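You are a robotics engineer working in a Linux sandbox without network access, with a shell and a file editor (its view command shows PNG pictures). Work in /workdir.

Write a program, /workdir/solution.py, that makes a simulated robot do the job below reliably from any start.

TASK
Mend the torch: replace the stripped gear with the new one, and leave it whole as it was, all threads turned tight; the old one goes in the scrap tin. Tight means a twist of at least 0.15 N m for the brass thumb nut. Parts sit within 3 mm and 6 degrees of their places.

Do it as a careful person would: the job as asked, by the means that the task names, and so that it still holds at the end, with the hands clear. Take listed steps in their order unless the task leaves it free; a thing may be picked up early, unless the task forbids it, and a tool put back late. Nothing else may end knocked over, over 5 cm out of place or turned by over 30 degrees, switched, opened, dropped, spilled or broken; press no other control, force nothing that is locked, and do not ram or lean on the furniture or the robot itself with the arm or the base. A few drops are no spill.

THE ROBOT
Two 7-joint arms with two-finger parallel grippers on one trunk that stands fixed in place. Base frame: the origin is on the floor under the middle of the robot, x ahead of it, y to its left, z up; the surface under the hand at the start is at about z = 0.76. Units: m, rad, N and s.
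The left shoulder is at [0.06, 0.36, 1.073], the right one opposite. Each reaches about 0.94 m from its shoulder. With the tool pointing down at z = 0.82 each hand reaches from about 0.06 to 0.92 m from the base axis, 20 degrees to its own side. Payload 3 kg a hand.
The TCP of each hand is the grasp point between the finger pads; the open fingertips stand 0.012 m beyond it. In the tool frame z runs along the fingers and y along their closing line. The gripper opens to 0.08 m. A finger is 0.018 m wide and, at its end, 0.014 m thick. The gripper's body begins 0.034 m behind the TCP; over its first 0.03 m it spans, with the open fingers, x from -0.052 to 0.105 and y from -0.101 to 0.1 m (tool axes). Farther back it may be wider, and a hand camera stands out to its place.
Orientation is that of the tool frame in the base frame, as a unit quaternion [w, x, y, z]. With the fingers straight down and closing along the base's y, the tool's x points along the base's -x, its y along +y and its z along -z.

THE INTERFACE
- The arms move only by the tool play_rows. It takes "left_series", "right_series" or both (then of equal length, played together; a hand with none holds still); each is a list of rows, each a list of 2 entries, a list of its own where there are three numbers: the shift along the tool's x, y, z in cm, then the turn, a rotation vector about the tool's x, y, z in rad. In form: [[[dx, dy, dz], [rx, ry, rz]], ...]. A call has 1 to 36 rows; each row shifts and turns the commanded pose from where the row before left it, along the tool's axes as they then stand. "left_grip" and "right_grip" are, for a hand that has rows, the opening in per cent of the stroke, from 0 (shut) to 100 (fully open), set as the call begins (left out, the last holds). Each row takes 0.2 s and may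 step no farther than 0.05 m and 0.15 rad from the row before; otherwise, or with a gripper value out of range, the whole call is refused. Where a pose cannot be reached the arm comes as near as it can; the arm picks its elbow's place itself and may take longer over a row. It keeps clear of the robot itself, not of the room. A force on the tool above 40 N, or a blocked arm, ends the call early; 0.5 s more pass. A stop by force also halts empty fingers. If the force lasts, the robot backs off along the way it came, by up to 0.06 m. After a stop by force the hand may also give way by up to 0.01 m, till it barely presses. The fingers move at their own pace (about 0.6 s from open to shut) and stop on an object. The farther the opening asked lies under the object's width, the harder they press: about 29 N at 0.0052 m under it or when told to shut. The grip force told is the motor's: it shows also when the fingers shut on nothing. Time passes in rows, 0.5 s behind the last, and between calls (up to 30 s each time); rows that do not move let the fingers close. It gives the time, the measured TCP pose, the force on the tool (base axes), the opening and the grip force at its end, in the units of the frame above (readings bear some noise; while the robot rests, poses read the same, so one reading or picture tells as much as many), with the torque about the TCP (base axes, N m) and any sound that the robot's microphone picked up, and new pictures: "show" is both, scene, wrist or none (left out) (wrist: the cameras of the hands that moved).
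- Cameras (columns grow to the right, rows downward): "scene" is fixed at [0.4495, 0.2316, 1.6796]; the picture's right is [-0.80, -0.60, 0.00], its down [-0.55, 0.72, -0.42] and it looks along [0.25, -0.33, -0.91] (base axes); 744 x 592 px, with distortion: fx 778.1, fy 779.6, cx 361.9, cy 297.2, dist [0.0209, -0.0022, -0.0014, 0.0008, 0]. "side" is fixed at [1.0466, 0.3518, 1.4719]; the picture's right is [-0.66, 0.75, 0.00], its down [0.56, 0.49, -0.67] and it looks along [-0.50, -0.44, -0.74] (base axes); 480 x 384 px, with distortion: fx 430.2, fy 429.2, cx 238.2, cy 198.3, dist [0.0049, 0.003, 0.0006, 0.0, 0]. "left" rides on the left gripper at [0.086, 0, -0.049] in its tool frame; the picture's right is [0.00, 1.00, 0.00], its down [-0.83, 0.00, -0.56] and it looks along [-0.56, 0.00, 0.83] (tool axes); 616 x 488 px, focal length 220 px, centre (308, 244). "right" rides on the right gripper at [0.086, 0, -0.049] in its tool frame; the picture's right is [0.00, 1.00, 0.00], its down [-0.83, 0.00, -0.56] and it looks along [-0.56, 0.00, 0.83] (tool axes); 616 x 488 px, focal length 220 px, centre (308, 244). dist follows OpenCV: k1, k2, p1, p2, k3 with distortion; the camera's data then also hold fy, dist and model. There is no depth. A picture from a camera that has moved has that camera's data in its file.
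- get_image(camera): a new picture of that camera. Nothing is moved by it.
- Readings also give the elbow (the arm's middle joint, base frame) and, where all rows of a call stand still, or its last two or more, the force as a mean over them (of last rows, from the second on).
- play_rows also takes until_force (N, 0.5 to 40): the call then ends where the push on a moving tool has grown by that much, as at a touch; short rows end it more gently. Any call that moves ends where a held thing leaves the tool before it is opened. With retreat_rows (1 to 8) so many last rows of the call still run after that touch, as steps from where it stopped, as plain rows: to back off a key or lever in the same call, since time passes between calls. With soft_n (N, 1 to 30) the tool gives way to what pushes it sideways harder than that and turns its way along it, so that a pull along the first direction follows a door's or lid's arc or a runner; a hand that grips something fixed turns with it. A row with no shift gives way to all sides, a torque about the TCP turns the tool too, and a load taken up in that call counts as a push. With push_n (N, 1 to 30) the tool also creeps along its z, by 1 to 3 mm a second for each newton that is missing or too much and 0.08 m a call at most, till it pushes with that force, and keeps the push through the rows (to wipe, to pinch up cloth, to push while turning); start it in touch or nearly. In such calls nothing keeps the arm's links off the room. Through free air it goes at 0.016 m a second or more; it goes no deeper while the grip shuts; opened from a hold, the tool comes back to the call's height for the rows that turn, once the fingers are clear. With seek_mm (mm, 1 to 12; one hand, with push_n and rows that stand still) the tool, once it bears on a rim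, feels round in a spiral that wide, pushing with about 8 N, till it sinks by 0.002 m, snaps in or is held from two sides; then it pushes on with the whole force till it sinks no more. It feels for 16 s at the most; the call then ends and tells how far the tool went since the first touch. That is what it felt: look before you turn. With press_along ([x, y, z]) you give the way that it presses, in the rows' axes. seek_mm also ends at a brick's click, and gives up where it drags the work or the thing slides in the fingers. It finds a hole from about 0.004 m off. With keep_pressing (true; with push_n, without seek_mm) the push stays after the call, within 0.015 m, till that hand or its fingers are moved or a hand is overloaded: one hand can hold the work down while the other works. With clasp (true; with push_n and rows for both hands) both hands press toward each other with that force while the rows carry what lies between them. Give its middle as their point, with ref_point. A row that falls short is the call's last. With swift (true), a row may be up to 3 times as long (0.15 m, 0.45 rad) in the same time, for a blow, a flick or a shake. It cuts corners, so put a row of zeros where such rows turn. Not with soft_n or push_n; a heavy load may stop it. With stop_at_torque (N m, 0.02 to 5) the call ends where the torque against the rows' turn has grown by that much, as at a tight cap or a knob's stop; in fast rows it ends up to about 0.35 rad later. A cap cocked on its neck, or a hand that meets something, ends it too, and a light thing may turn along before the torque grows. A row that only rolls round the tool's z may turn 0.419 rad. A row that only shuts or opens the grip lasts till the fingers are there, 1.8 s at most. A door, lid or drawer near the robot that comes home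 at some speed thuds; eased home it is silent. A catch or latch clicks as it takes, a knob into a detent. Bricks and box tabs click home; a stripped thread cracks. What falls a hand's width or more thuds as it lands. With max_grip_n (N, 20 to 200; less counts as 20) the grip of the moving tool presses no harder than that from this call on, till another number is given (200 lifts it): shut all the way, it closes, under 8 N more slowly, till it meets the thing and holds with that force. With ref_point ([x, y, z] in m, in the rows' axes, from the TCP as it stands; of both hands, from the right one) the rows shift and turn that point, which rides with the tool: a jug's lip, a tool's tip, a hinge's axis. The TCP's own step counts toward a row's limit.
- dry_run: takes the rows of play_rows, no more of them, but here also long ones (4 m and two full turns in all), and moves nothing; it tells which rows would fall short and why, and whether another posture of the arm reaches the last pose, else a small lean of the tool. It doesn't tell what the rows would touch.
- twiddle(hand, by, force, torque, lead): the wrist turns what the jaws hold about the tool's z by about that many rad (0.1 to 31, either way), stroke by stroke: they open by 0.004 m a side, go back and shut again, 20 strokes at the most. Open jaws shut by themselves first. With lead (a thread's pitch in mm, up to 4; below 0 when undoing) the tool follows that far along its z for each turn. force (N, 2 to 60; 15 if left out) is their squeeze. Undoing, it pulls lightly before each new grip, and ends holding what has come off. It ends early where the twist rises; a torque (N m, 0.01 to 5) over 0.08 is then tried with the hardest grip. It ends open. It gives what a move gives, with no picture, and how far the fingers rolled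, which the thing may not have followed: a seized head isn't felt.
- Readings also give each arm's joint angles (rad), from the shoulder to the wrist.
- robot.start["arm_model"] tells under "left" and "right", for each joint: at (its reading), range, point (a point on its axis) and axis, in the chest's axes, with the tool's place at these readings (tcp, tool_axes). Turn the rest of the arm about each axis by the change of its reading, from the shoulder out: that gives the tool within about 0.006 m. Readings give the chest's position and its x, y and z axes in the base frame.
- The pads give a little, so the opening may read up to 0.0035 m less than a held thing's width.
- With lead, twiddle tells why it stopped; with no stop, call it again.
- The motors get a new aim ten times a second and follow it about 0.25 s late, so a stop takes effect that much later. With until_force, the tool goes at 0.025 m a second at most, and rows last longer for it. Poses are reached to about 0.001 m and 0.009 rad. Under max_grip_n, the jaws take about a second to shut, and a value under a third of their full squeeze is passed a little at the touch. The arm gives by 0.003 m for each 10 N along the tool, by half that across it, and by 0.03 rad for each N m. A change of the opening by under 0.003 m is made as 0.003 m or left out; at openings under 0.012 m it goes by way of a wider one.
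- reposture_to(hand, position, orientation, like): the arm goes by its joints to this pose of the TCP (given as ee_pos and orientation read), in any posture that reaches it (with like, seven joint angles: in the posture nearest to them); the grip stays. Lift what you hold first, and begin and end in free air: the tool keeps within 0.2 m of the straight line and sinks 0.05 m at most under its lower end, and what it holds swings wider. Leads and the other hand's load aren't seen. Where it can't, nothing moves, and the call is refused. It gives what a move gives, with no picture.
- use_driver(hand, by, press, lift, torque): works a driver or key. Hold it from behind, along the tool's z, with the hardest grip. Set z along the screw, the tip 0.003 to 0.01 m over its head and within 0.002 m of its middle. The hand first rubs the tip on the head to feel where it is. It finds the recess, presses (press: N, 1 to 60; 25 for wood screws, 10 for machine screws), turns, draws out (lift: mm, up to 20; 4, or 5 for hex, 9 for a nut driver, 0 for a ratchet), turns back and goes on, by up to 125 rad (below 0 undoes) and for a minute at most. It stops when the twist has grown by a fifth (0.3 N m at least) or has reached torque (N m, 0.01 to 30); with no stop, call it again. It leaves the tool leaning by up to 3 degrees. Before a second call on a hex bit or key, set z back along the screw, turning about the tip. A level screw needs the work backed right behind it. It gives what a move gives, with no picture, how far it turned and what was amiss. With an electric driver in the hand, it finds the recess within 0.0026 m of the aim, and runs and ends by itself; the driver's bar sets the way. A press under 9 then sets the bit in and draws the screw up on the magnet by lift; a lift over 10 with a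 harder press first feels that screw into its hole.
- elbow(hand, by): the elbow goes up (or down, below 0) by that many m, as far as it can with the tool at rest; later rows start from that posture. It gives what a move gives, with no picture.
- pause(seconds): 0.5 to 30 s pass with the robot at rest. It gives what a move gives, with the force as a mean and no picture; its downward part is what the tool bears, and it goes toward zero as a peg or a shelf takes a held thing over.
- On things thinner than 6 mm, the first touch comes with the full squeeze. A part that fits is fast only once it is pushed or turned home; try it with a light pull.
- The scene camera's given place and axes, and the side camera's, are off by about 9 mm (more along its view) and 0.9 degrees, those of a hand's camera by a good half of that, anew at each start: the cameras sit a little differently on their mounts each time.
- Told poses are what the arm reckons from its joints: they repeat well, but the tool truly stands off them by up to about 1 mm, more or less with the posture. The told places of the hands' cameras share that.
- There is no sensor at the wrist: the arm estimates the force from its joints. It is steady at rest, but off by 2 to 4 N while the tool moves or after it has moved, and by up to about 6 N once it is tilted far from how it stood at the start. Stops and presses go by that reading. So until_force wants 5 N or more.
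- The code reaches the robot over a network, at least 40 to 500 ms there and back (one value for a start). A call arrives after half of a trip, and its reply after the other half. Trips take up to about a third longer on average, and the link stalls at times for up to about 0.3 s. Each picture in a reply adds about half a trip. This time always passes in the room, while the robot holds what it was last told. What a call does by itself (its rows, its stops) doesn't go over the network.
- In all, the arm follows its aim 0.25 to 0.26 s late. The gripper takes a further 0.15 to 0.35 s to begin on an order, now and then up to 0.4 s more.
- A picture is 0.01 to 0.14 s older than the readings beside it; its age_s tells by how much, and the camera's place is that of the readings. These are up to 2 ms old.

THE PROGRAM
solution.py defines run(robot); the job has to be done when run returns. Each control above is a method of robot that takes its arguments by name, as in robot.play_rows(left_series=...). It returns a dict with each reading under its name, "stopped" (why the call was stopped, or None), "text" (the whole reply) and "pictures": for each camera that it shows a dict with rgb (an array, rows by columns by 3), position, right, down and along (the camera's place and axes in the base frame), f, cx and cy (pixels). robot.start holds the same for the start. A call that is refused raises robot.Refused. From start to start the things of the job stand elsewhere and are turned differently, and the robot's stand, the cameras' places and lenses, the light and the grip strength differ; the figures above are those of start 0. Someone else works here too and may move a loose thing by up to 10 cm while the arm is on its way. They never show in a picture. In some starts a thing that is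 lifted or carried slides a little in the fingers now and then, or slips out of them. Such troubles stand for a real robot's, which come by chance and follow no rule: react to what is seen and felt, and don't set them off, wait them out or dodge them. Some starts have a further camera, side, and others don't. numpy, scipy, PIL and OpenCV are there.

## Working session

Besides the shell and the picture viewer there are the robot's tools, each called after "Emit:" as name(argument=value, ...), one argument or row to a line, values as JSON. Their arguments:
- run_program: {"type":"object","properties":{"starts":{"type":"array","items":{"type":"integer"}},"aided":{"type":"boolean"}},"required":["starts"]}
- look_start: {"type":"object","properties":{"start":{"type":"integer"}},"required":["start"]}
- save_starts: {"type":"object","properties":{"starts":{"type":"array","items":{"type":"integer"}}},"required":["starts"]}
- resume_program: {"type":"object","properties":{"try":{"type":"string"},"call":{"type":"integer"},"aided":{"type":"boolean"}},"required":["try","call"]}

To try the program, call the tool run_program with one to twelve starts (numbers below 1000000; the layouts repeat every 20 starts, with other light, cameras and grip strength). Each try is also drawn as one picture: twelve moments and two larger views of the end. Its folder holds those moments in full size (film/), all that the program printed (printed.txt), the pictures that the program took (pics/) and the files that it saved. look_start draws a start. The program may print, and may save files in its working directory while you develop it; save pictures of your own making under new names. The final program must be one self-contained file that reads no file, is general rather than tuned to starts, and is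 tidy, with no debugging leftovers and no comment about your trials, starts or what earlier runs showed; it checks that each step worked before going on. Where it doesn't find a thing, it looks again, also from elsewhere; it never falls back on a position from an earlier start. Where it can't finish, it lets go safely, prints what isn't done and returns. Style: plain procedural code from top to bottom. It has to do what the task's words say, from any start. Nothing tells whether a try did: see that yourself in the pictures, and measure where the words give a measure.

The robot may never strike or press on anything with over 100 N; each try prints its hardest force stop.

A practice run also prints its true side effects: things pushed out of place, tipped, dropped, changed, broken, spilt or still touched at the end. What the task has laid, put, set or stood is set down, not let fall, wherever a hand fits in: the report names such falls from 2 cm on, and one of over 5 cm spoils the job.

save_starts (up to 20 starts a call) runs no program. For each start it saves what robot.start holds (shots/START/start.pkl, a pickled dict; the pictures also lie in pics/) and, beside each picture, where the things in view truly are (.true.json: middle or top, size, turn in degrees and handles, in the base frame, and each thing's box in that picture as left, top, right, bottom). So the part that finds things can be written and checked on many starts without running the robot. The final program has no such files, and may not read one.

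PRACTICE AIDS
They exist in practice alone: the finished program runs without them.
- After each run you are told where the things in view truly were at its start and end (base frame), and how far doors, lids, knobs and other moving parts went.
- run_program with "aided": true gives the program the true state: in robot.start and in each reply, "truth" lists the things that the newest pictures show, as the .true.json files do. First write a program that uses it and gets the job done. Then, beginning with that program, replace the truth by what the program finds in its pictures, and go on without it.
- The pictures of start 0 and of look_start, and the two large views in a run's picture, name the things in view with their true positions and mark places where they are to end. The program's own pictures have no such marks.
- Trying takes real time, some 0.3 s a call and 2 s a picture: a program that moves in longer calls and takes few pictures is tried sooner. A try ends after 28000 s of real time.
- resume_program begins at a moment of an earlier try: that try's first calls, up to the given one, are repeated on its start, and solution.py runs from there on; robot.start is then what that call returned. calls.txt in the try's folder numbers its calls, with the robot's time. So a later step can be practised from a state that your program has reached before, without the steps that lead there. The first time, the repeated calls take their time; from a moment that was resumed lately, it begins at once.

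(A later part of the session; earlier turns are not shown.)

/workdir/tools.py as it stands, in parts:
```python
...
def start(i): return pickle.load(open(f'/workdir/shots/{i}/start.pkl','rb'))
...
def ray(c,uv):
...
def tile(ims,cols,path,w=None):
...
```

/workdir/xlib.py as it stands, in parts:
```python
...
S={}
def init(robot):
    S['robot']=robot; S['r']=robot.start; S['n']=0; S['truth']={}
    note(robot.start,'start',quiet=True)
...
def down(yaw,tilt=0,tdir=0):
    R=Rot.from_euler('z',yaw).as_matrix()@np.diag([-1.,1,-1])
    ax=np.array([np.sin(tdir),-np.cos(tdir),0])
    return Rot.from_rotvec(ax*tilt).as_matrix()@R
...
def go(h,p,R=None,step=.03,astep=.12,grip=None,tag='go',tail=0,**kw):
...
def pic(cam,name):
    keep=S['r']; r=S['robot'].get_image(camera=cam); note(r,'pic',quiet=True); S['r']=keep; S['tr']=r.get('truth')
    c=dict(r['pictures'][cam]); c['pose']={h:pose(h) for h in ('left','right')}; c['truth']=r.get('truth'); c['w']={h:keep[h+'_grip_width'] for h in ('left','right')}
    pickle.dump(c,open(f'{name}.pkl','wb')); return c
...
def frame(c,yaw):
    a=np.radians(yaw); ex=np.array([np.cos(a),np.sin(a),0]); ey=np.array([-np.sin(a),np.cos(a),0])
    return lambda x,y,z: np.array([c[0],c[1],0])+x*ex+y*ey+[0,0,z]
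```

View /workdir/v/a.png

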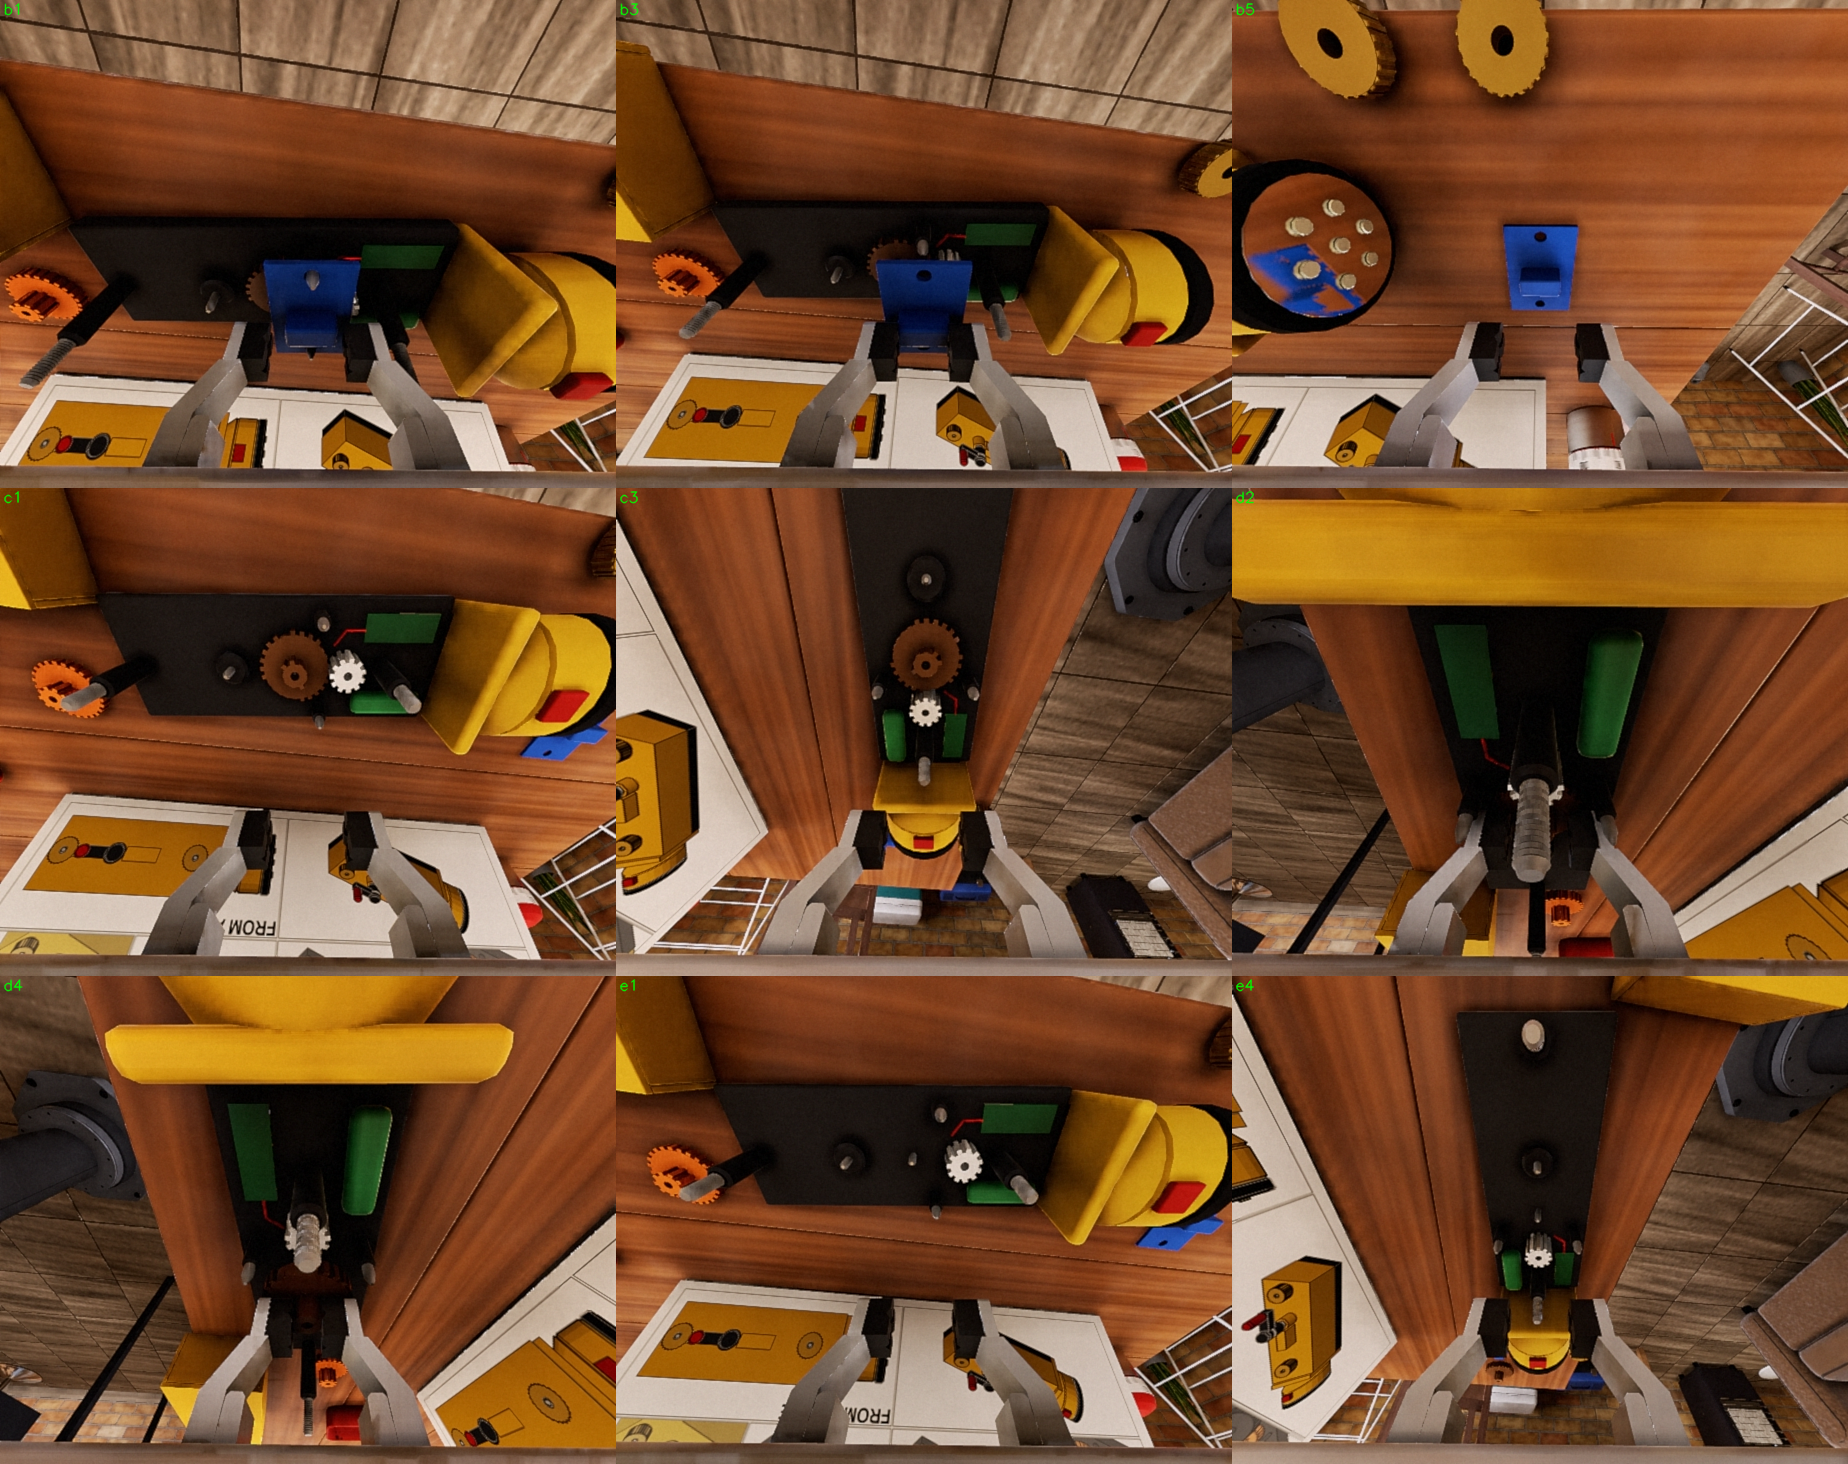

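```bash
cd /workdir; cat > calib.py <<'E'
from tools import *
from scipy.spatial.transform import Rotation as Rot
from scipy.optimize import least_squares
def L(d,n): return pickle.load(open(glob.glob(f'runs/{d}*')[0]+f'/{n}.pkl','rb'))
def corr(c,x):
    A=np.array([c['right'],c['down'],c['along']]).T
    A2=A@Rot.from_rotvec(x[3:6]).as_matrix()
    return dict(c,position=c['position']+A@x[:3],right=A2[:,0],down=A2[:,1],along=A2[:,2])
if __name__=='__main__':
    P=[L('008',f'{t}{k}') for t in 'ace' for k in range(8)]+[L('008',n) for n in ('b0','b1','d0','d1')]+[L('007',f'a{k}') for k in range(6)]
    sift=cv2.SIFT_create(contrastThreshold=.015)
    F=[]
    for c in P:
        g=cv2.cvtColor(c['rgb'],cv2.COLOR_RGB2GRAY); m=np.ones_like(g); m[455:]=0; m[315:,130:480]=0
        k,d=sift.detectAndCompute(cv2.resize(g,None,fx=2,fy=2,interpolation=cv2.INTER_CUBIC),cv2.resize(m,None,fx=2,fy=2))
        F.append((np.array([p.pt for p in k])/2-.25-.125,d))
    M=[]
    bf=cv2.BFMatcher()
    for i in range(len(P)):
        for j in range(i):
            if np.linalg.norm(P[i]['position']-P[j]['position'])<.02 or P[i]['right']@P[j]['right']<-.3: continue
            m=[a for a,b in bf.knnMatch(F[i][1],F[j][1],k=2) if a.distance<.65*b.distance]
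            if len(m)>5: M.append((i,j,F[i][0][[a.queryIdx for a in m]],F[j][0][[a.trainIdx for a in m]]))
    print(len(M),sum(len(m[2]) for m in M))
    def res(x):
        C=[]
        for k,c in enumerate(P):
            c=corr(c,x); c['position']=c['position']+x[9+3*k:12+3*k]; c['f']=c['f']+x[6]; c['cx']=c['cx']+x[7]; c['cy']=c['cy']+x[8]; C.append(c)
        o=[]
        for i,j,a,b in M:
            r1=ray(C[i],a); r2=ray(C[j],b); t=C[j]['position']-C[i]['position']
            n1=np.cross(t,r1); n2=np.cross(t,r2)
            o.append((n1*r2).sum(1)/np.sqrt((n1**2).sum(1)+(n2**2).sum(1))*220)
        return np.concatenate(o+[x[9:]/.0003*.5])
    x=np.zeros(9+3*len(P))
    for s in (3,.5): r=least_squares(res,x,loss='cauchy',f_scale=s,x_scale=np.r_[[.001]*3,[.01]*3,1,1,1,[.001]*(3*len(P))],max_nfev=25); x=r.x; print(x[:9],np.median(abs(r.fun)))
    print(x[9:].reshape(-1,3).std(0)); np.save('he14.npy',x[:9])
    c=P[0]; p,R=c['pose']['left']; print(R.T@(c['position']-p),R.T@c['right'],R.T@c['down'],R.T@c['along'])
E
time python3 calib.py
```

```text
384 22612
[ 3.97609765e-02 -3.27164107e-02 -1.95805987e-02 -5.94826246e-01
 -2.68048739e-01  4.16144511e-01  1.97164398e+03  1.78805708e+02
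  1.79554574e+02] 0.3949206653405055
[ 3.96270274e-02 -3.26377639e-02 -1.95259410e-02 -5.90687178e-01
 -2.66476998e-01  4.18838813e-01  1.97183195e+03  1.78798500e+02
  1.79588423e+02] 0.3350890309821787
[0.01317638 0.02281042 0.0159313 ]
[ 0.08574479  0.00047842 -0.04801053] [-2.31772333e-03  9.99929439e-01 -7.78433467e-04] [-0.82648423 -0.00234824 -0.56304528] [-5.63029555e-01 -6.57585716e-04  8.26451388e-01]
real	2m33.926s
user	3m31.066s
sys	0m1.690s
```

```bash
cd /workdir; python3 - <<'E'
s=open('calib.py').read()
s=s.replace("c['f']=c['f']+x[6]; c['cx']=c['cx']+x[7]; c['cy']=c['cy']+x[8]; ","")
s=s.replace("""            if len(m)>5: M.append((i,j,F[i][0][[a.queryIdx for a in m]],F[j][0][[a.trainIdx for a in m]]))""",
"""            if len(m)>5:
                a=F[i][0][[a.queryIdx for a in m]]; b=F[j][0][[a.trainIdx for a in m]]
                r1=ray(P[i],a); r2=ray(P[j],b); t=P[j]['position']-P[i]['position']; n1=np.cross(t,r1); n2=np.cross(t,r2)
                e=(n1*r2).sum(1)/np.sqrt((n1**2).sum(1)+(n2**2).sum(1))*220
                ok=(abs(e)<10)&(np.linalg.norm(a-b,axis=1)>5)
                if ok.sum()>5: M.append((i,j,a[ok][:60],b[ok][:60]))""")
s=s.replace("-.25-.125","-.25-.125+.0")
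s=s.replace("max_nfev=25","max_nfev=8").replace("o+[x[9:]/.0003*.5]","o+[x[9:]/.0003*.5,x[6:9]]")
s=s.replace("for s in (3,.5): r=","for s in (3,.5): r=").replace("loss='cauchy'","loss='soft_l1'")
open('calib.py','w').write(s)
E
time OMP_NUM_THREADS=1 python3 calib.py
```

```text
216 6871
[ 2.44957466e-04 -3.71658083e-03  3.67298852e-03 -5.17249936e-03
 -2.22382428e-03  2.95325098e-03 -1.06008216e-19 -3.65774264e-19
 -7.94839633e-19] 0.3279766680651138
[ 3.64104034e-04 -8.36014941e-03  9.95119763e-03 -6.37409128e-03
 -2.27841319e-03 -2.41116690e-03  9.50767816e-16  4.06921581e-15
  4.69545161e-16] 0.2593635198666583
[0.0003629  0.00058474 0.00049262]
[ 0.08574479  0.00047842 -0.04801053] [-2.31772333e-03  9.99929439e-01 -7.78433467e-04] [-0.82648423 -0.00234824 -0.56304528] [-5.63029555e-01 -6.57585716e-04  8.26451388e-01]
real	1m23.125s
user	2m16.801s
sys	0m1.476s
```

```bash
cd /workdir; python3 - <<'E'
from calib import *
np.set_printoptions(precision=4,suppress=True)
for i in range(6):
    s=start(i)
    for h in ('left','right'):
        q=s[h+'_orientation']; R=Rot.from_quat([*q[1:],q[0]]).as_matrix(); c=s['pictures'][h]
        print(i,h,R.T@(c['position']-s[h+'_ee_pos']),R.T@c['right'],R.T@c['along'])
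for n in ('a0','a1','a4','a7','b1','b2','d2','d3'):
    c=L('008',n); p,R=c['pose']['left']; print(n,R.T@(c['position']-p),R.T@c['right'],R.T@c['along'],c['age_s'])
ims=[]
for i in (0,1,2,3,4,5):
    im=start(i)['pictures']['left']['rgb']; ims.append(cv2.resize(im[290:488,40:260],None,fx=3,fy=3,interpolation=cv2.INTER_CUBIC))
tile(ims,3,'v/a.png')
E
```

```text
0 left [ 0.0858 -0.0007 -0.0487] [0.0002 1.     0.0014] [-0.5616 -0.0011  0.8274]
0 right [ 0.0859  0.0004 -0.0483] [-0.0009  1.      0.0011] [-0.5611 -0.0014  0.8277]
1 left [ 0.0862  0.0004 -0.0484] [ 0.001   1.     -0.0027] [-0.5637  0.0028  0.826 ]
1 right [ 0.0856 -0.0001 -0.0486] [ 0.0006  1.     -0.0018] [-0.5636  0.0018  0.826 ]
2 left [ 0.0859  0.0002 -0.0487] [-0.0007  1.      0.0002] [-0.562  -0.0005  0.8272]
2 right [ 0.0862 -0.0003 -0.0486] [-0.0012  1.      0.0002] [-0.5629 -0.0007  0.8266]
3 left [ 0.0861 -0.0004 -0.0485] [-0.0009  1.      0.0002] [-0.5619 -0.0006  0.8272]
3 right [ 0.0862  0.0001 -0.0487] [-0.0001  1.     -0.0006] [-0.5617  0.0004  0.8274]
4 left [ 0.0859 -0.0006 -0.0484] [-0.0004  1.     -0.0015] [-0.5614  0.001   0.8276]
4 right [ 0.0863  0.0006 -0.0483] [ 0.0002  1.     -0.0012] [-0.5616  0.0011  0.8274]
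5 left [ 0.0856  0.0001 -0.0486] [-0.0002  1.     -0.    ] [-0.5617 -0.      0.8273]
5 right [ 0.0861  0.0001 -0.0486] [0.0011 1.     0.0003] [-0.5624  0.0004  0.8269]
a0 [ 0.0857  0.0005 -0.048 ] [-0.0023  0.9999 -0.0008] [-0.563  -0.0007  0.8265] 0.029
a1 [ 0.0852  0.0001 -0.0481] [-0.0006  1.      0.0005] [-0.5637 -0.0008  0.826 ] 0.038
a4 [ 0.0864 -0.0005 -0.0486] [ 0.0003  1.     -0.0005] [-0.5624  0.0006  0.8269] 0.019
a7 [ 0.0865  0.0002 -0.0488] [ 0.0016  1.     -0.0004] [-0.5599  0.0012  0.8285] 0.04
b1 [ 0.0856 -0.0002 -0.0486] [-0.0001  1.     -0.0015] [-0.5633  0.0011  0.8264] 0.03
b2 [ 0.0858  0.0002 -0.0485] [-0.0002  1.     -0.0001] [-0.563  -0.0001  0.8265] 0.016
d2 [ 0.086   0.0001 -0.0486] [-0.0001  1.     -0.0023] [-0.5615  0.0019  0.8274] 0.042
d3 [ 0.0861  0.0002 -0.0486] [-0.0001  1.     -0.0022] [-0.5615  0.0018  0.8275] 0.018
```

View /workdir/v/a.png

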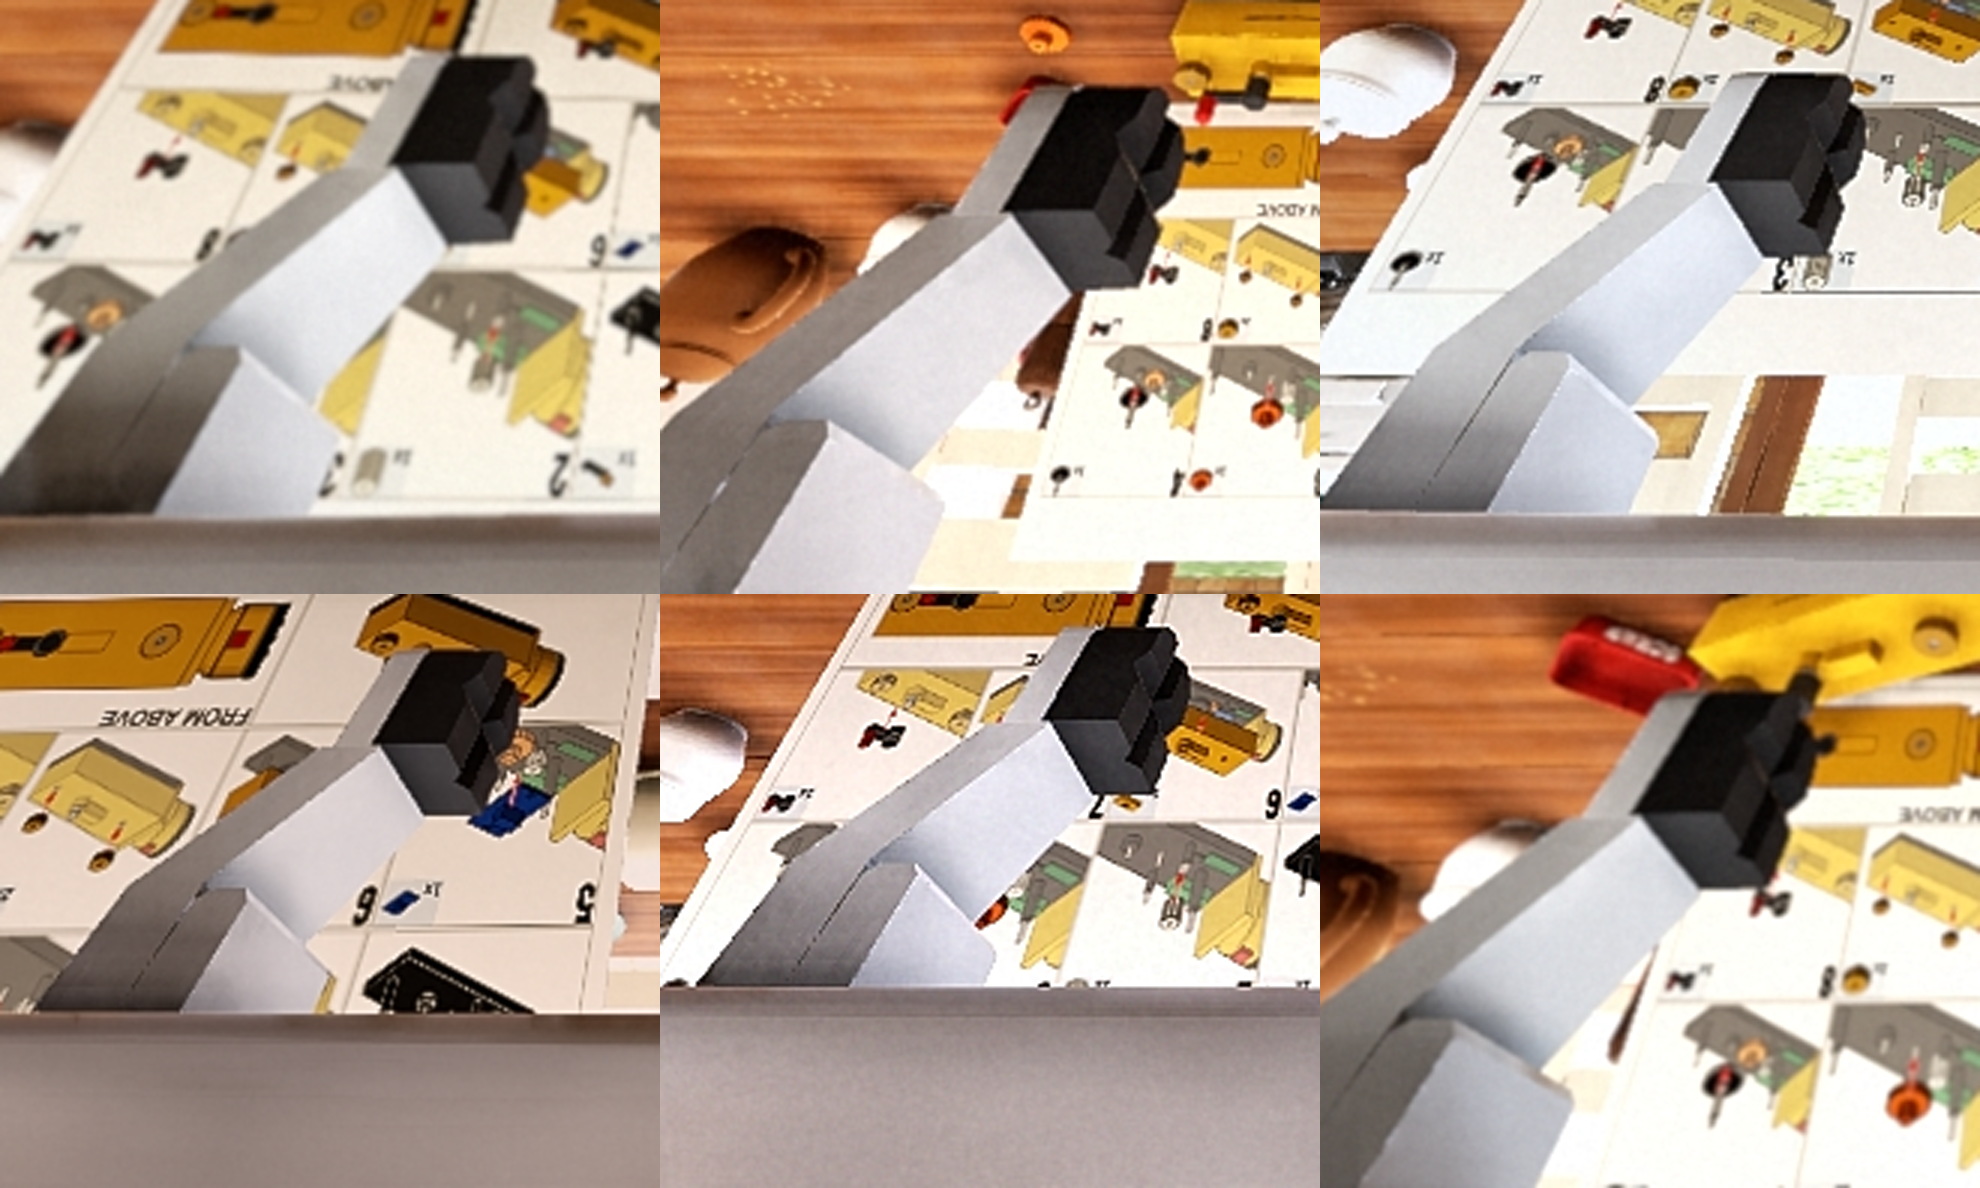

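```bash
cd /workdir; cat >> tools.py <<'E'
def zoom(im,x0,y0,x1,y1,k,gamma=1,grid=10):
    z=cv2.resize(im[y0:y1,x0:x1],None,fx=k,fy=k,interpolation=cv2.INTER_CUBIC)
    z=np.ascontiguousarray((255*(z/255.)**gamma).astype(np.uint8))
    if grid:
        for x in range(-(-x0//grid)*grid,x1,grid):
            X=int((x-x0+.5)*k); cv2.line(z,(X,0),(X,8),(0,255,0)); 
            if x%(2*grid)==0: cv2.putText(z,str(x),(X-12,20),0,.4,(0,255,0))
        for y in range(-(-y0//grid)*grid,y1,grid):
            Y=int((y-y0+.5)*k); cv2.line(z,(0,Y),(8,Y),(0,255,0)); cv2.putText(z,str(y),(10,Y+4),0,.4,(0,255,0))
    return z
E
python3 - <<'E'
from calib import *
a=L('003','a1'); b=L('008','b5'); print(a['w'],b['w'])
tile([zoom(a['rgb'],40,310,240,480,5,.7),zoom(a['rgb'],380,310,580,480,5,.7)],2,'v/a.png')
E
```

```text
{'left': 0.0799, 'right': 0.0799} {'left': 0.0321, 'right': 0.0799}
```

View /workdir/v/a.png

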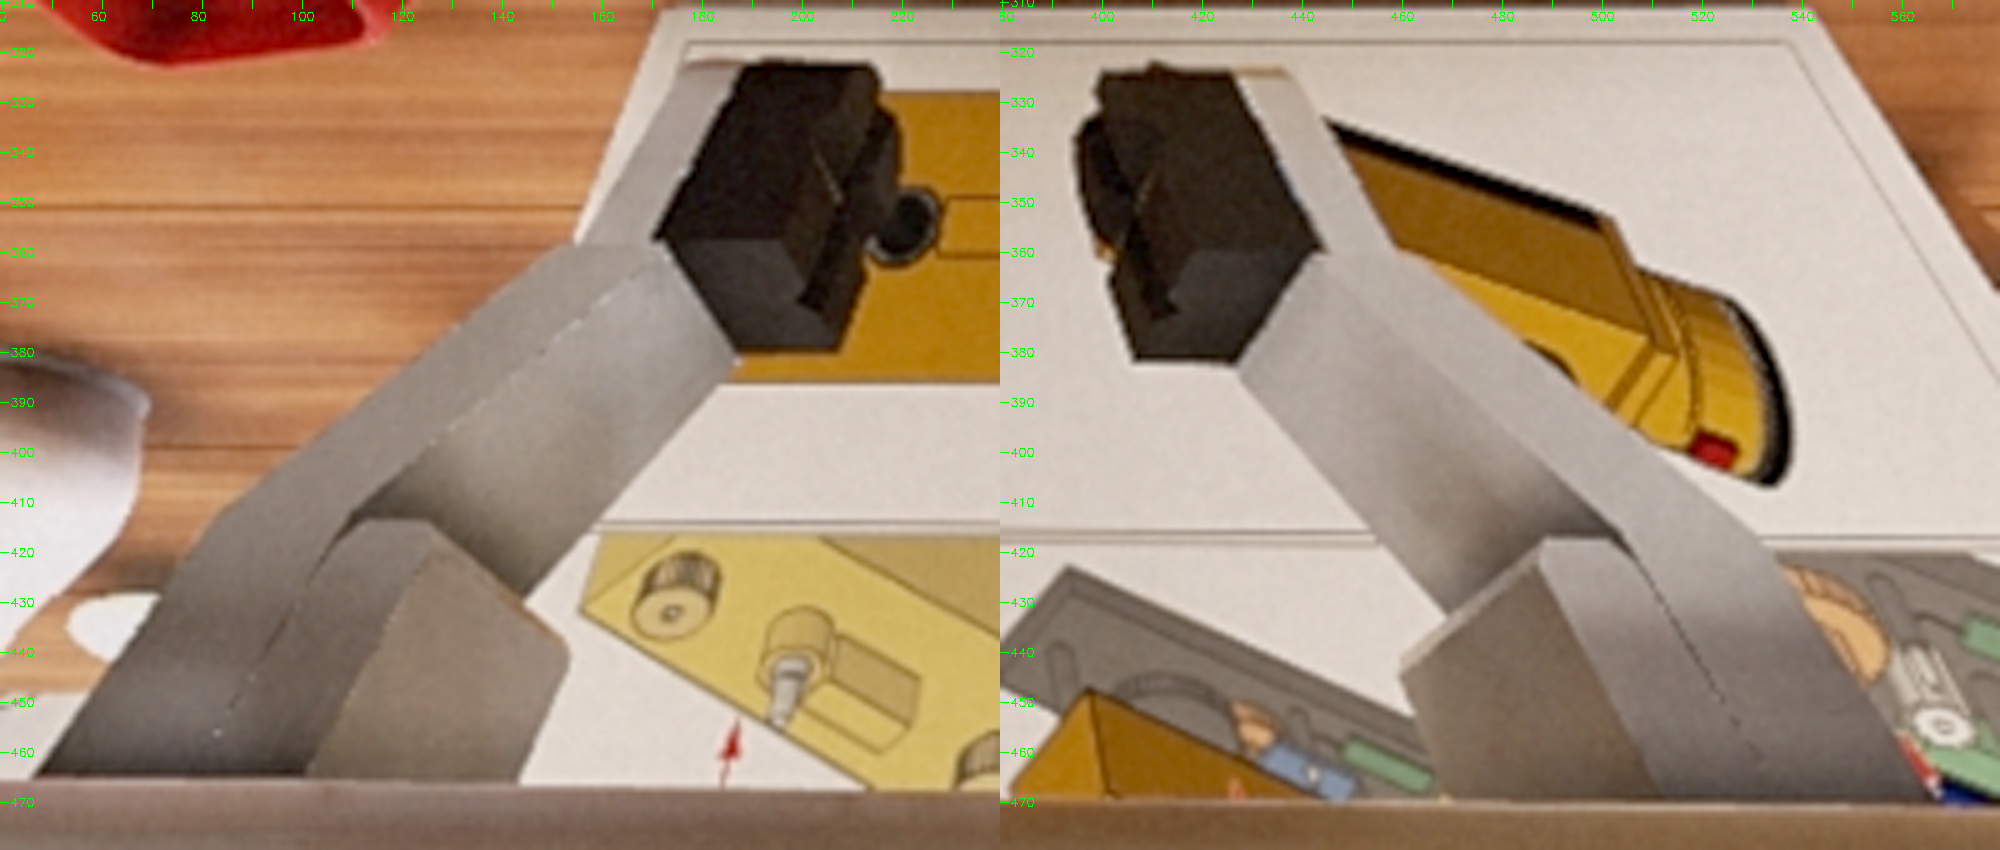

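```bash
cd /workdir
cat > e.py <<'E'
def run(robot):
    init(robot)
    import builtins; pr=builtins.print; builtins.print=lambda *a,**k:None
    c=S['truth']['torch cover'][0]; T=frame(c['centre'],c['yaw']); a=np.radians(c['yaw']); x=c['centre'][0]-.09
    go('left',[x,.38,1.0],down(0),grip=.08,tail=1); go('right',[x,-.08,1.0],down(0),grip=.08,tail=1); pic('left','sl0'); pic('right','sr0')
    go('right',[x,-.3,1.0],grip=.03,tail=1); pic('right','sr1'); go('right',[.45,-.4,1.05],grip=.012,tail=1); pic('right','sr2')
    h='left'
    go(h,[x,.14,1.0],grip=.03,tail=1); pic(h,'sl1')
    go(h,T(0,-.02,.92),down(a+np.pi/2),grip=.012,tail=1); pic(h,'t0')
    go(h,T(-.06,0,.88),grip=.034,tail=1); pic(h,'t1')
    go(h,T(-.06,0,.85),tail=1); pic(h,'t2')
    go(h,T(-.04,-.01,.91),down(a+np.pi/4),tail=1); pic(h,'t3')
    go(h,T(.0,-.01,.92),down(a),grip=.024,tail=1); pic(h,'t4')
    go(h,T(.0,-.01,.92),down(a+np.radians(135)),grip=.05,tail=1); pic(h,'t5')
    go(h,T(.0,-.02,.91),down(a+np.pi/2,-.35,a+np.pi/2),grip=.07,tail=1); pic(h,'t6')
    go(h,T(.06,-.01,.88),down(a+np.pi/2),grip=.034,tail=1); pic(h,'t7'); pic('side','side')
E
cat xlib.py e.py > solution.py
```

```text
(no output)
```

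Emit:
run_program(
  starts=[2,5,8,13,17,19],
  aided=true,
)

```text
start 2: the program ran to its end; ended at 29 s after 27 calls; force stops 0; side effects: none; picture: runs/009_start2/film.png
truly, at the start (base frame, m): torch body middle [0.648, 0.189, 0.792], turned -119.0 degrees; new gear middle [0.723, 0.025, 0.769], turned -107.0 degrees; torch cover middle [0.635, 0.165, 0.798], turned -119.0 degrees; brass thumb nut middle [0.664, 0.218, 0.818], turned -119.0 degrees; brass thumb nut middle [0.597, 0.095, 0.818], turned -119.0 degrees; torch crank middle [0.615, 0.128, 0.842], turned -119.0 degrees; scrap top [0.683, -0.077, 0.764], turned -73.0 degrees; leaflet middle [0.831, 0.187, 0.905], turned -89.0 degrees; scrap tin middle [0.683, -0.077, 0.771], turned -73.0 degrees; dial middle [0.87, 0.47, 0.808], turned to 0.0 degrees (shut 0.0, open 355.0)
truly, at the end (base frame, m): torch body middle [0.648, 0.189, 0.792], turned -119.0 degrees; new gear middle [0.723, 0.025, 0.769], turned -107.0 degrees; torch cover middle [0.635, 0.165, 0.798], turned -119.0 degrees; brass thumb nut middle [0.664, 0.218, 0.818], turned -119.0 degrees; brass thumb nut middle [0.597, 0.095, 0.818], turned -119.0 degrees; torch crank middle [0.615, 0.128, 0.842], turned -119.0 degrees; scrap top [0.683, -0.077, 0.764], turned -73.0 degrees; leaflet middle [0.831, 0.187, 0.905], turned -89.0 degrees; scrap tin middle [0.683, -0.077, 0.771], turned -73.0 degrees; marmalade jar middle [0.98, 0.1, 0.822], turned -90.0 degrees; salt shaker middle [0.99, -0.02, 0.804], turned 90.0 degrees; pepper mill middle [0.97, -0.1, 0.85], turned 90.0 degrees
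truly, parts that move: dial turns from 0 (shut) to 355 (open) degrees: 0 at the start, 0 to 0 on the way, 0 at the end

start 5: the program ran to its end; ended at 28 s after 27 calls; force stops 0; side effects: none; picture: runs/009_start5/film.png
truly, at the start (base frame, m): torch body middle [0.653, 0.167, 0.792], turned -69.0 degrees; new gear middle [0.594, -0.044, 0.769], turned -79.0 degrees; torch cover middle [0.662, 0.141, 0.798], turned -69.0 degrees; brass thumb nut middle [0.641, 0.197, 0.818], turned -69.0 degrees; brass thumb nut middle [0.691, 0.067, 0.818], turned -69.0 degrees; torch crank middle [0.678, 0.102, 0.842], turned -69.0 degrees; scrap top [0.728, -0.044, 0.764], turned -128.0 degrees; scrap tin middle [0.728, -0.044, 0.771], turned -128.0 degrees; leaflet middle [0.819, 0.239, 0.905], turned -90.0 degrees; table candle drawer middle [0.722, -0.29, 0.683], slid to 0.0 (shut 0.0, open 0.16)
truly, at the end (base frame, m): torch body middle [0.653, 0.167, 0.792], turned -69.0 degrees; new gear middle [0.594, -0.044, 0.769], turned -79.0 degrees; torch cover middle [0.662, 0.141, 0.798], turned -69.0 degrees; brass thumb nut middle [0.641, 0.197, 0.818], turned -69.0 degrees; brass thumb nut middle [0.691, 0.067, 0.818], turned -69.0 degrees; torch crank middle [0.678, 0.102, 0.842], turned -69.0 degrees; scrap top [0.728, -0.044, 0.764], turned -128.0 degrees; scrap tin middle [0.728, -0.044, 0.771], turned -128.0 degrees; leaflet middle [0.819, 0.239, 0.905], turned -90.0 degrees; marmalade jar middle [0.98, 0.15, 0.822], turned -90.0 degrees; pepper mill middle [0.97, -0.05, 0.85], turned 90.0 degrees; salt shaker middle [0.99, 0.03, 0.804], turned 90.0 degrees; table candle drawer middle [0.722, -0.29, 0.683], slid to 0.0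 (shut 0.0, open 0.16)
truly, parts that move: table candle drawer slides from 0 (shut) to 160 (open) mm: 0 at the start, 0 to 0 on the way, 0 at the end; dial turns from 0 (shut) to 355 (open) degrees: 0 at the start, 0 to 0 on the way, 0 at the end

start 8: the program ran to its end; ended at 33 s after 27 calls; force stops 0; side effects: none; picture: runs/009_start8/film.png
truly, at the start (base frame, m): torch body middle [0.711, 0.318, 0.792], turned -87.0 degrees; new gear middle [0.671, 0.011, 0.769], turned -133.0 degrees; torch cover middle [0.712, 0.291, 0.798], turned -87.0 degrees; brass thumb nut middle [0.709, 0.351, 0.818], turned -87.0 degrees; brass thumb nut middle [0.716, 0.212, 0.818], turned -87.0 degrees; torch crank middle [0.715, 0.249, 0.842], turned -87.0 degrees; scrap top [0.746, -0.09, 0.764], turned 101.0 degrees; scrap tin middle [0.746, -0.09, 0.771], turned 101.0 degrees
truly, at the end (base frame, m): torch body middle [0.711, 0.318, 0.792], turned -87.0 degrees; new gear middle [0.671, 0.011, 0.769], turned -133.0 degrees; torch cover middle [0.712, 0.291, 0.798], turned -87.0 degrees; brass thumb nut middle [0.709, 0.351, 0.818], turned -87.0 degrees; brass thumb nut middle [0.716, 0.212, 0.818], turned -87.0 degrees; torch crank middle [0.715, 0.249, 0.842], turned -87.0 degrees; scrap top [0.746, -0.09, 0.764], turned 101.0 degrees; leaflet middle [0.882, 0.191, 0.905], turned -90.0 degrees; dial middle [0.92, 0.47, 0.808], turned to 0.0 degrees (shut 0.0, open 355.0); kitchen timer middle [0.92, 0.47, 0.777], turned -110.0 degrees; scrap tin middle [0.746, -0.09, 0.771], turned 101.0 degrees; marmalade jar middle [1.03, 0.1, 0.822], turned -90.0 degrees; butter dish lid middle [1.06, 0.32, 0.804], turned 100.0 degrees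; butter dish middle [1.06, 0.32, 0.768], turned 100.0 degrees; salt shaker middle [1.04, -0.02, 0.804], turned 90.0 degrees
truly, parts that move: dial turns from 0 (shut) to 355 (open) degrees: 0 at the start, 0 to 0 on the way, 0 at the end

start 13: the program ran to its end; ended at 31 s after 27 calls; force stops 0; side effects: none; picture: runs/009_start13/film.png
truly, at the start (base frame, m): torch body middle [0.636, 0.166, 0.792], turned -105.0 degrees; new gear middle [0.69, -0.068, 0.769], turned -95.0 degrees; torch cover middle [0.629, 0.14, 0.798], turned -105.0 degrees; brass thumb nut middle [0.644, 0.198, 0.818], turned -105.0 degrees; brass thumb nut middle [0.607, 0.064, 0.818], turned -105.0 degrees; torch crank middle [0.617, 0.1, 0.842], turned -105.0 degrees; scrap top [0.619, -0.167, 0.764], turned 101.0 degrees; scrap tin middle [0.619, -0.167, 0.771], turned 101.0 degrees; pepper mill middle [0.97, -0.15, 0.85], turned 90.0 degrees; leaflet middle [0.835, 0.141, 0.905], turned -93.0 degrees; salt shaker middle [0.99, -0.07, 0.804], turned 90.0 degrees
truly, at the end (base frame, m): torch body middle [0.636, 0.166, 0.792], turned -105.0 degrees; new gear middle [0.69, -0.068, 0.769], turned -95.0 degrees; torch cover middle [0.629, 0.14, 0.798], turned -105.0 degrees; brass thumb nut middle [0.644, 0.198, 0.818], turned -105.0 degrees; brass thumb nut middle [0.607, 0.064, 0.818], turned -105.0 degrees; torch crank middle [0.617, 0.1, 0.842], turned -105.0 degrees; scrap top [0.619, -0.167, 0.764], turned 101.0 degrees; leaflet middle [0.835, 0.141, 0.905], turned -93.0 degrees; scrap tin middle [0.619, -0.167, 0.771], turned 101.0 degrees; marmalade jar middle [0.98, 0.05, 0.822], turned -90.0 degrees; salt shaker middle [0.99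, -0.07, 0.804], turned 90.0 degrees; dial middle [0.87, 0.42, 0.808], turned to 0.0 degrees (shut 0.0, open 355.0); pepper mill middle [0.97, -0.15, 0.85], turned 90.0 degrees; kitchen timer middle [0.87, 0.42, 0.777], turned -110.0 degrees
truly, parts that move: dial turns from 0 (shut) to 355 (open) degrees: 0 at the start, 0 to 0 on the way, 0 at the end

start 17: the program ran to its end; ended at 34 s after 27 calls; force stops 0; side effects: none; picture: runs/009_start17/film.png
truly, at the start (base frame, m): torch body middle [0.601, 0.15, 0.792], turned -87.0 degrees; new gear middle [0.75, -0.086, 0.769], turned -98.0 degrees; torch cover middle [0.602, 0.123, 0.798], turned -87.0 degrees; brass thumb nut middle [0.599, 0.182, 0.818], turned -87.0 degrees; brass thumb nut middle [0.607, 0.044, 0.818], turned -87.0 degrees; torch crank middle [0.605, 0.081, 0.842], turned -87.0 degrees; scrap top [0.733, -0.188, 0.764], turned -105.0 degrees; leaflet middle [0.739, 0.21, 0.905], turned -92.0 degrees; scrap tin middle [0.733, -0.188, 0.771], turned -105.0 degrees; dial middle [0.87, 0.42, 0.808], turned to 0.0 degrees (shut 0.0, open 355.0)
truly, at the end (base frame, m): torch body middle [0.601, 0.15, 0.792], turned -87.0 degrees; new gear middle [0.75, -0.086, 0.769], turned -98.0 degrees; torch cover middle [0.602, 0.123, 0.798], turned -87.0 degrees; brass thumb nut middle [0.599, 0.182, 0.818], turned -87.0 degrees; brass thumb nut middle [0.607, 0.044, 0.818], turned -87.0 degrees; torch crank middle [0.605, 0.081, 0.842], turned -87.0 degrees; scrap top [0.733, -0.188, 0.764], turned -105.0 degrees; leaflet middle [0.739, 0.21, 0.905], turned -92.0 degrees; scrap tin middle [0.733, -0.188, 0.771], turned -105.0 degrees; marmalade jar middle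 [0.98, 0.05, 0.822], turned -90.0 degrees; salt shaker middle [0.99, -0.07, 0.804], turned 90.0 degrees; pepper mill middle [0.97, -0.15, 0.85], turned 90.0 degrees
truly, parts that move: dial turns from 0 (shut) to 355 (open) degrees: 0 at the start, 0 to 0 on the way, 0 at the end

start 19: the program ran to its end; ended at 31 s after 27 calls; force stops 0; side effects: none; picture: runs/009_start19/film.png
truly, at the start (base frame, m): torch body middle [0.807, 0.295, 0.792], turned -96.0 degrees; new gear middle [0.769, -0.047, 0.769], turned 42.0 degrees; torch cover middle [0.805, 0.269, 0.798], turned -96.0 degrees; brass thumb nut middle [0.811, 0.328, 0.818], turned -96.0 degrees; brass thumb nut middle [0.796, 0.19, 0.818], turned -96.0 degrees; torch crank middle [0.8, 0.227, 0.842], turned -96.0 degrees; scrap top [0.811, 0.089, 0.764], turned 111.0 degrees; scrap tin middle [0.811, 0.089, 0.771], turned 111.0 degrees; leaflet middle [0.96, 0.099, 0.905], turned -93.0 degrees
truly, at the end (base frame, m): torch body middle [0.807, 0.295, 0.792], turned -96.0 degrees; new gear middle [0.769, -0.047, 0.769], turned 42.0 degrees; torch cover middle [0.805, 0.269, 0.798], turned -96.0 degrees; brass thumb nut middle [0.811, 0.328, 0.818], turned -96.0 degrees; brass thumb nut middle [0.796, 0.19, 0.818], turned -96.0 degrees; torch crank middle [0.8, 0.227, 0.842], turned -96.0 degrees; scrap top [0.811, 0.089, 0.764], turned 111.0 degrees; scrap tin middle [0.811, 0.089, 0.771], turned 111.0 degrees; leaflet middle [0.96, 0.099, 0.905], turned -93.0 degrees; dial middle [1.02, 0.47, 0.808], turned to 0.0 degrees (shut 0.0, open 355.0); marmalade jar middle [1.13, 0.1, 0.822], turned -90.0 degrees; kitchen timer middle [1.02, 0.47, 0.777],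 turned -110.0 degrees; butter dish lid middle [1.16, 0.32, 0.804], turned 100.0 degrees; butter dish middle [1.16, 0.32, 0.768], turned 100.0 degrees; salt shaker middle [1.14, -0.02, 0.804], turned 90.0 degrees
truly, parts that move: dial turns from 0 (shut) to 355 (open) degrees: 0 at the start, 0 to 0 on the way, 0 at the end
```

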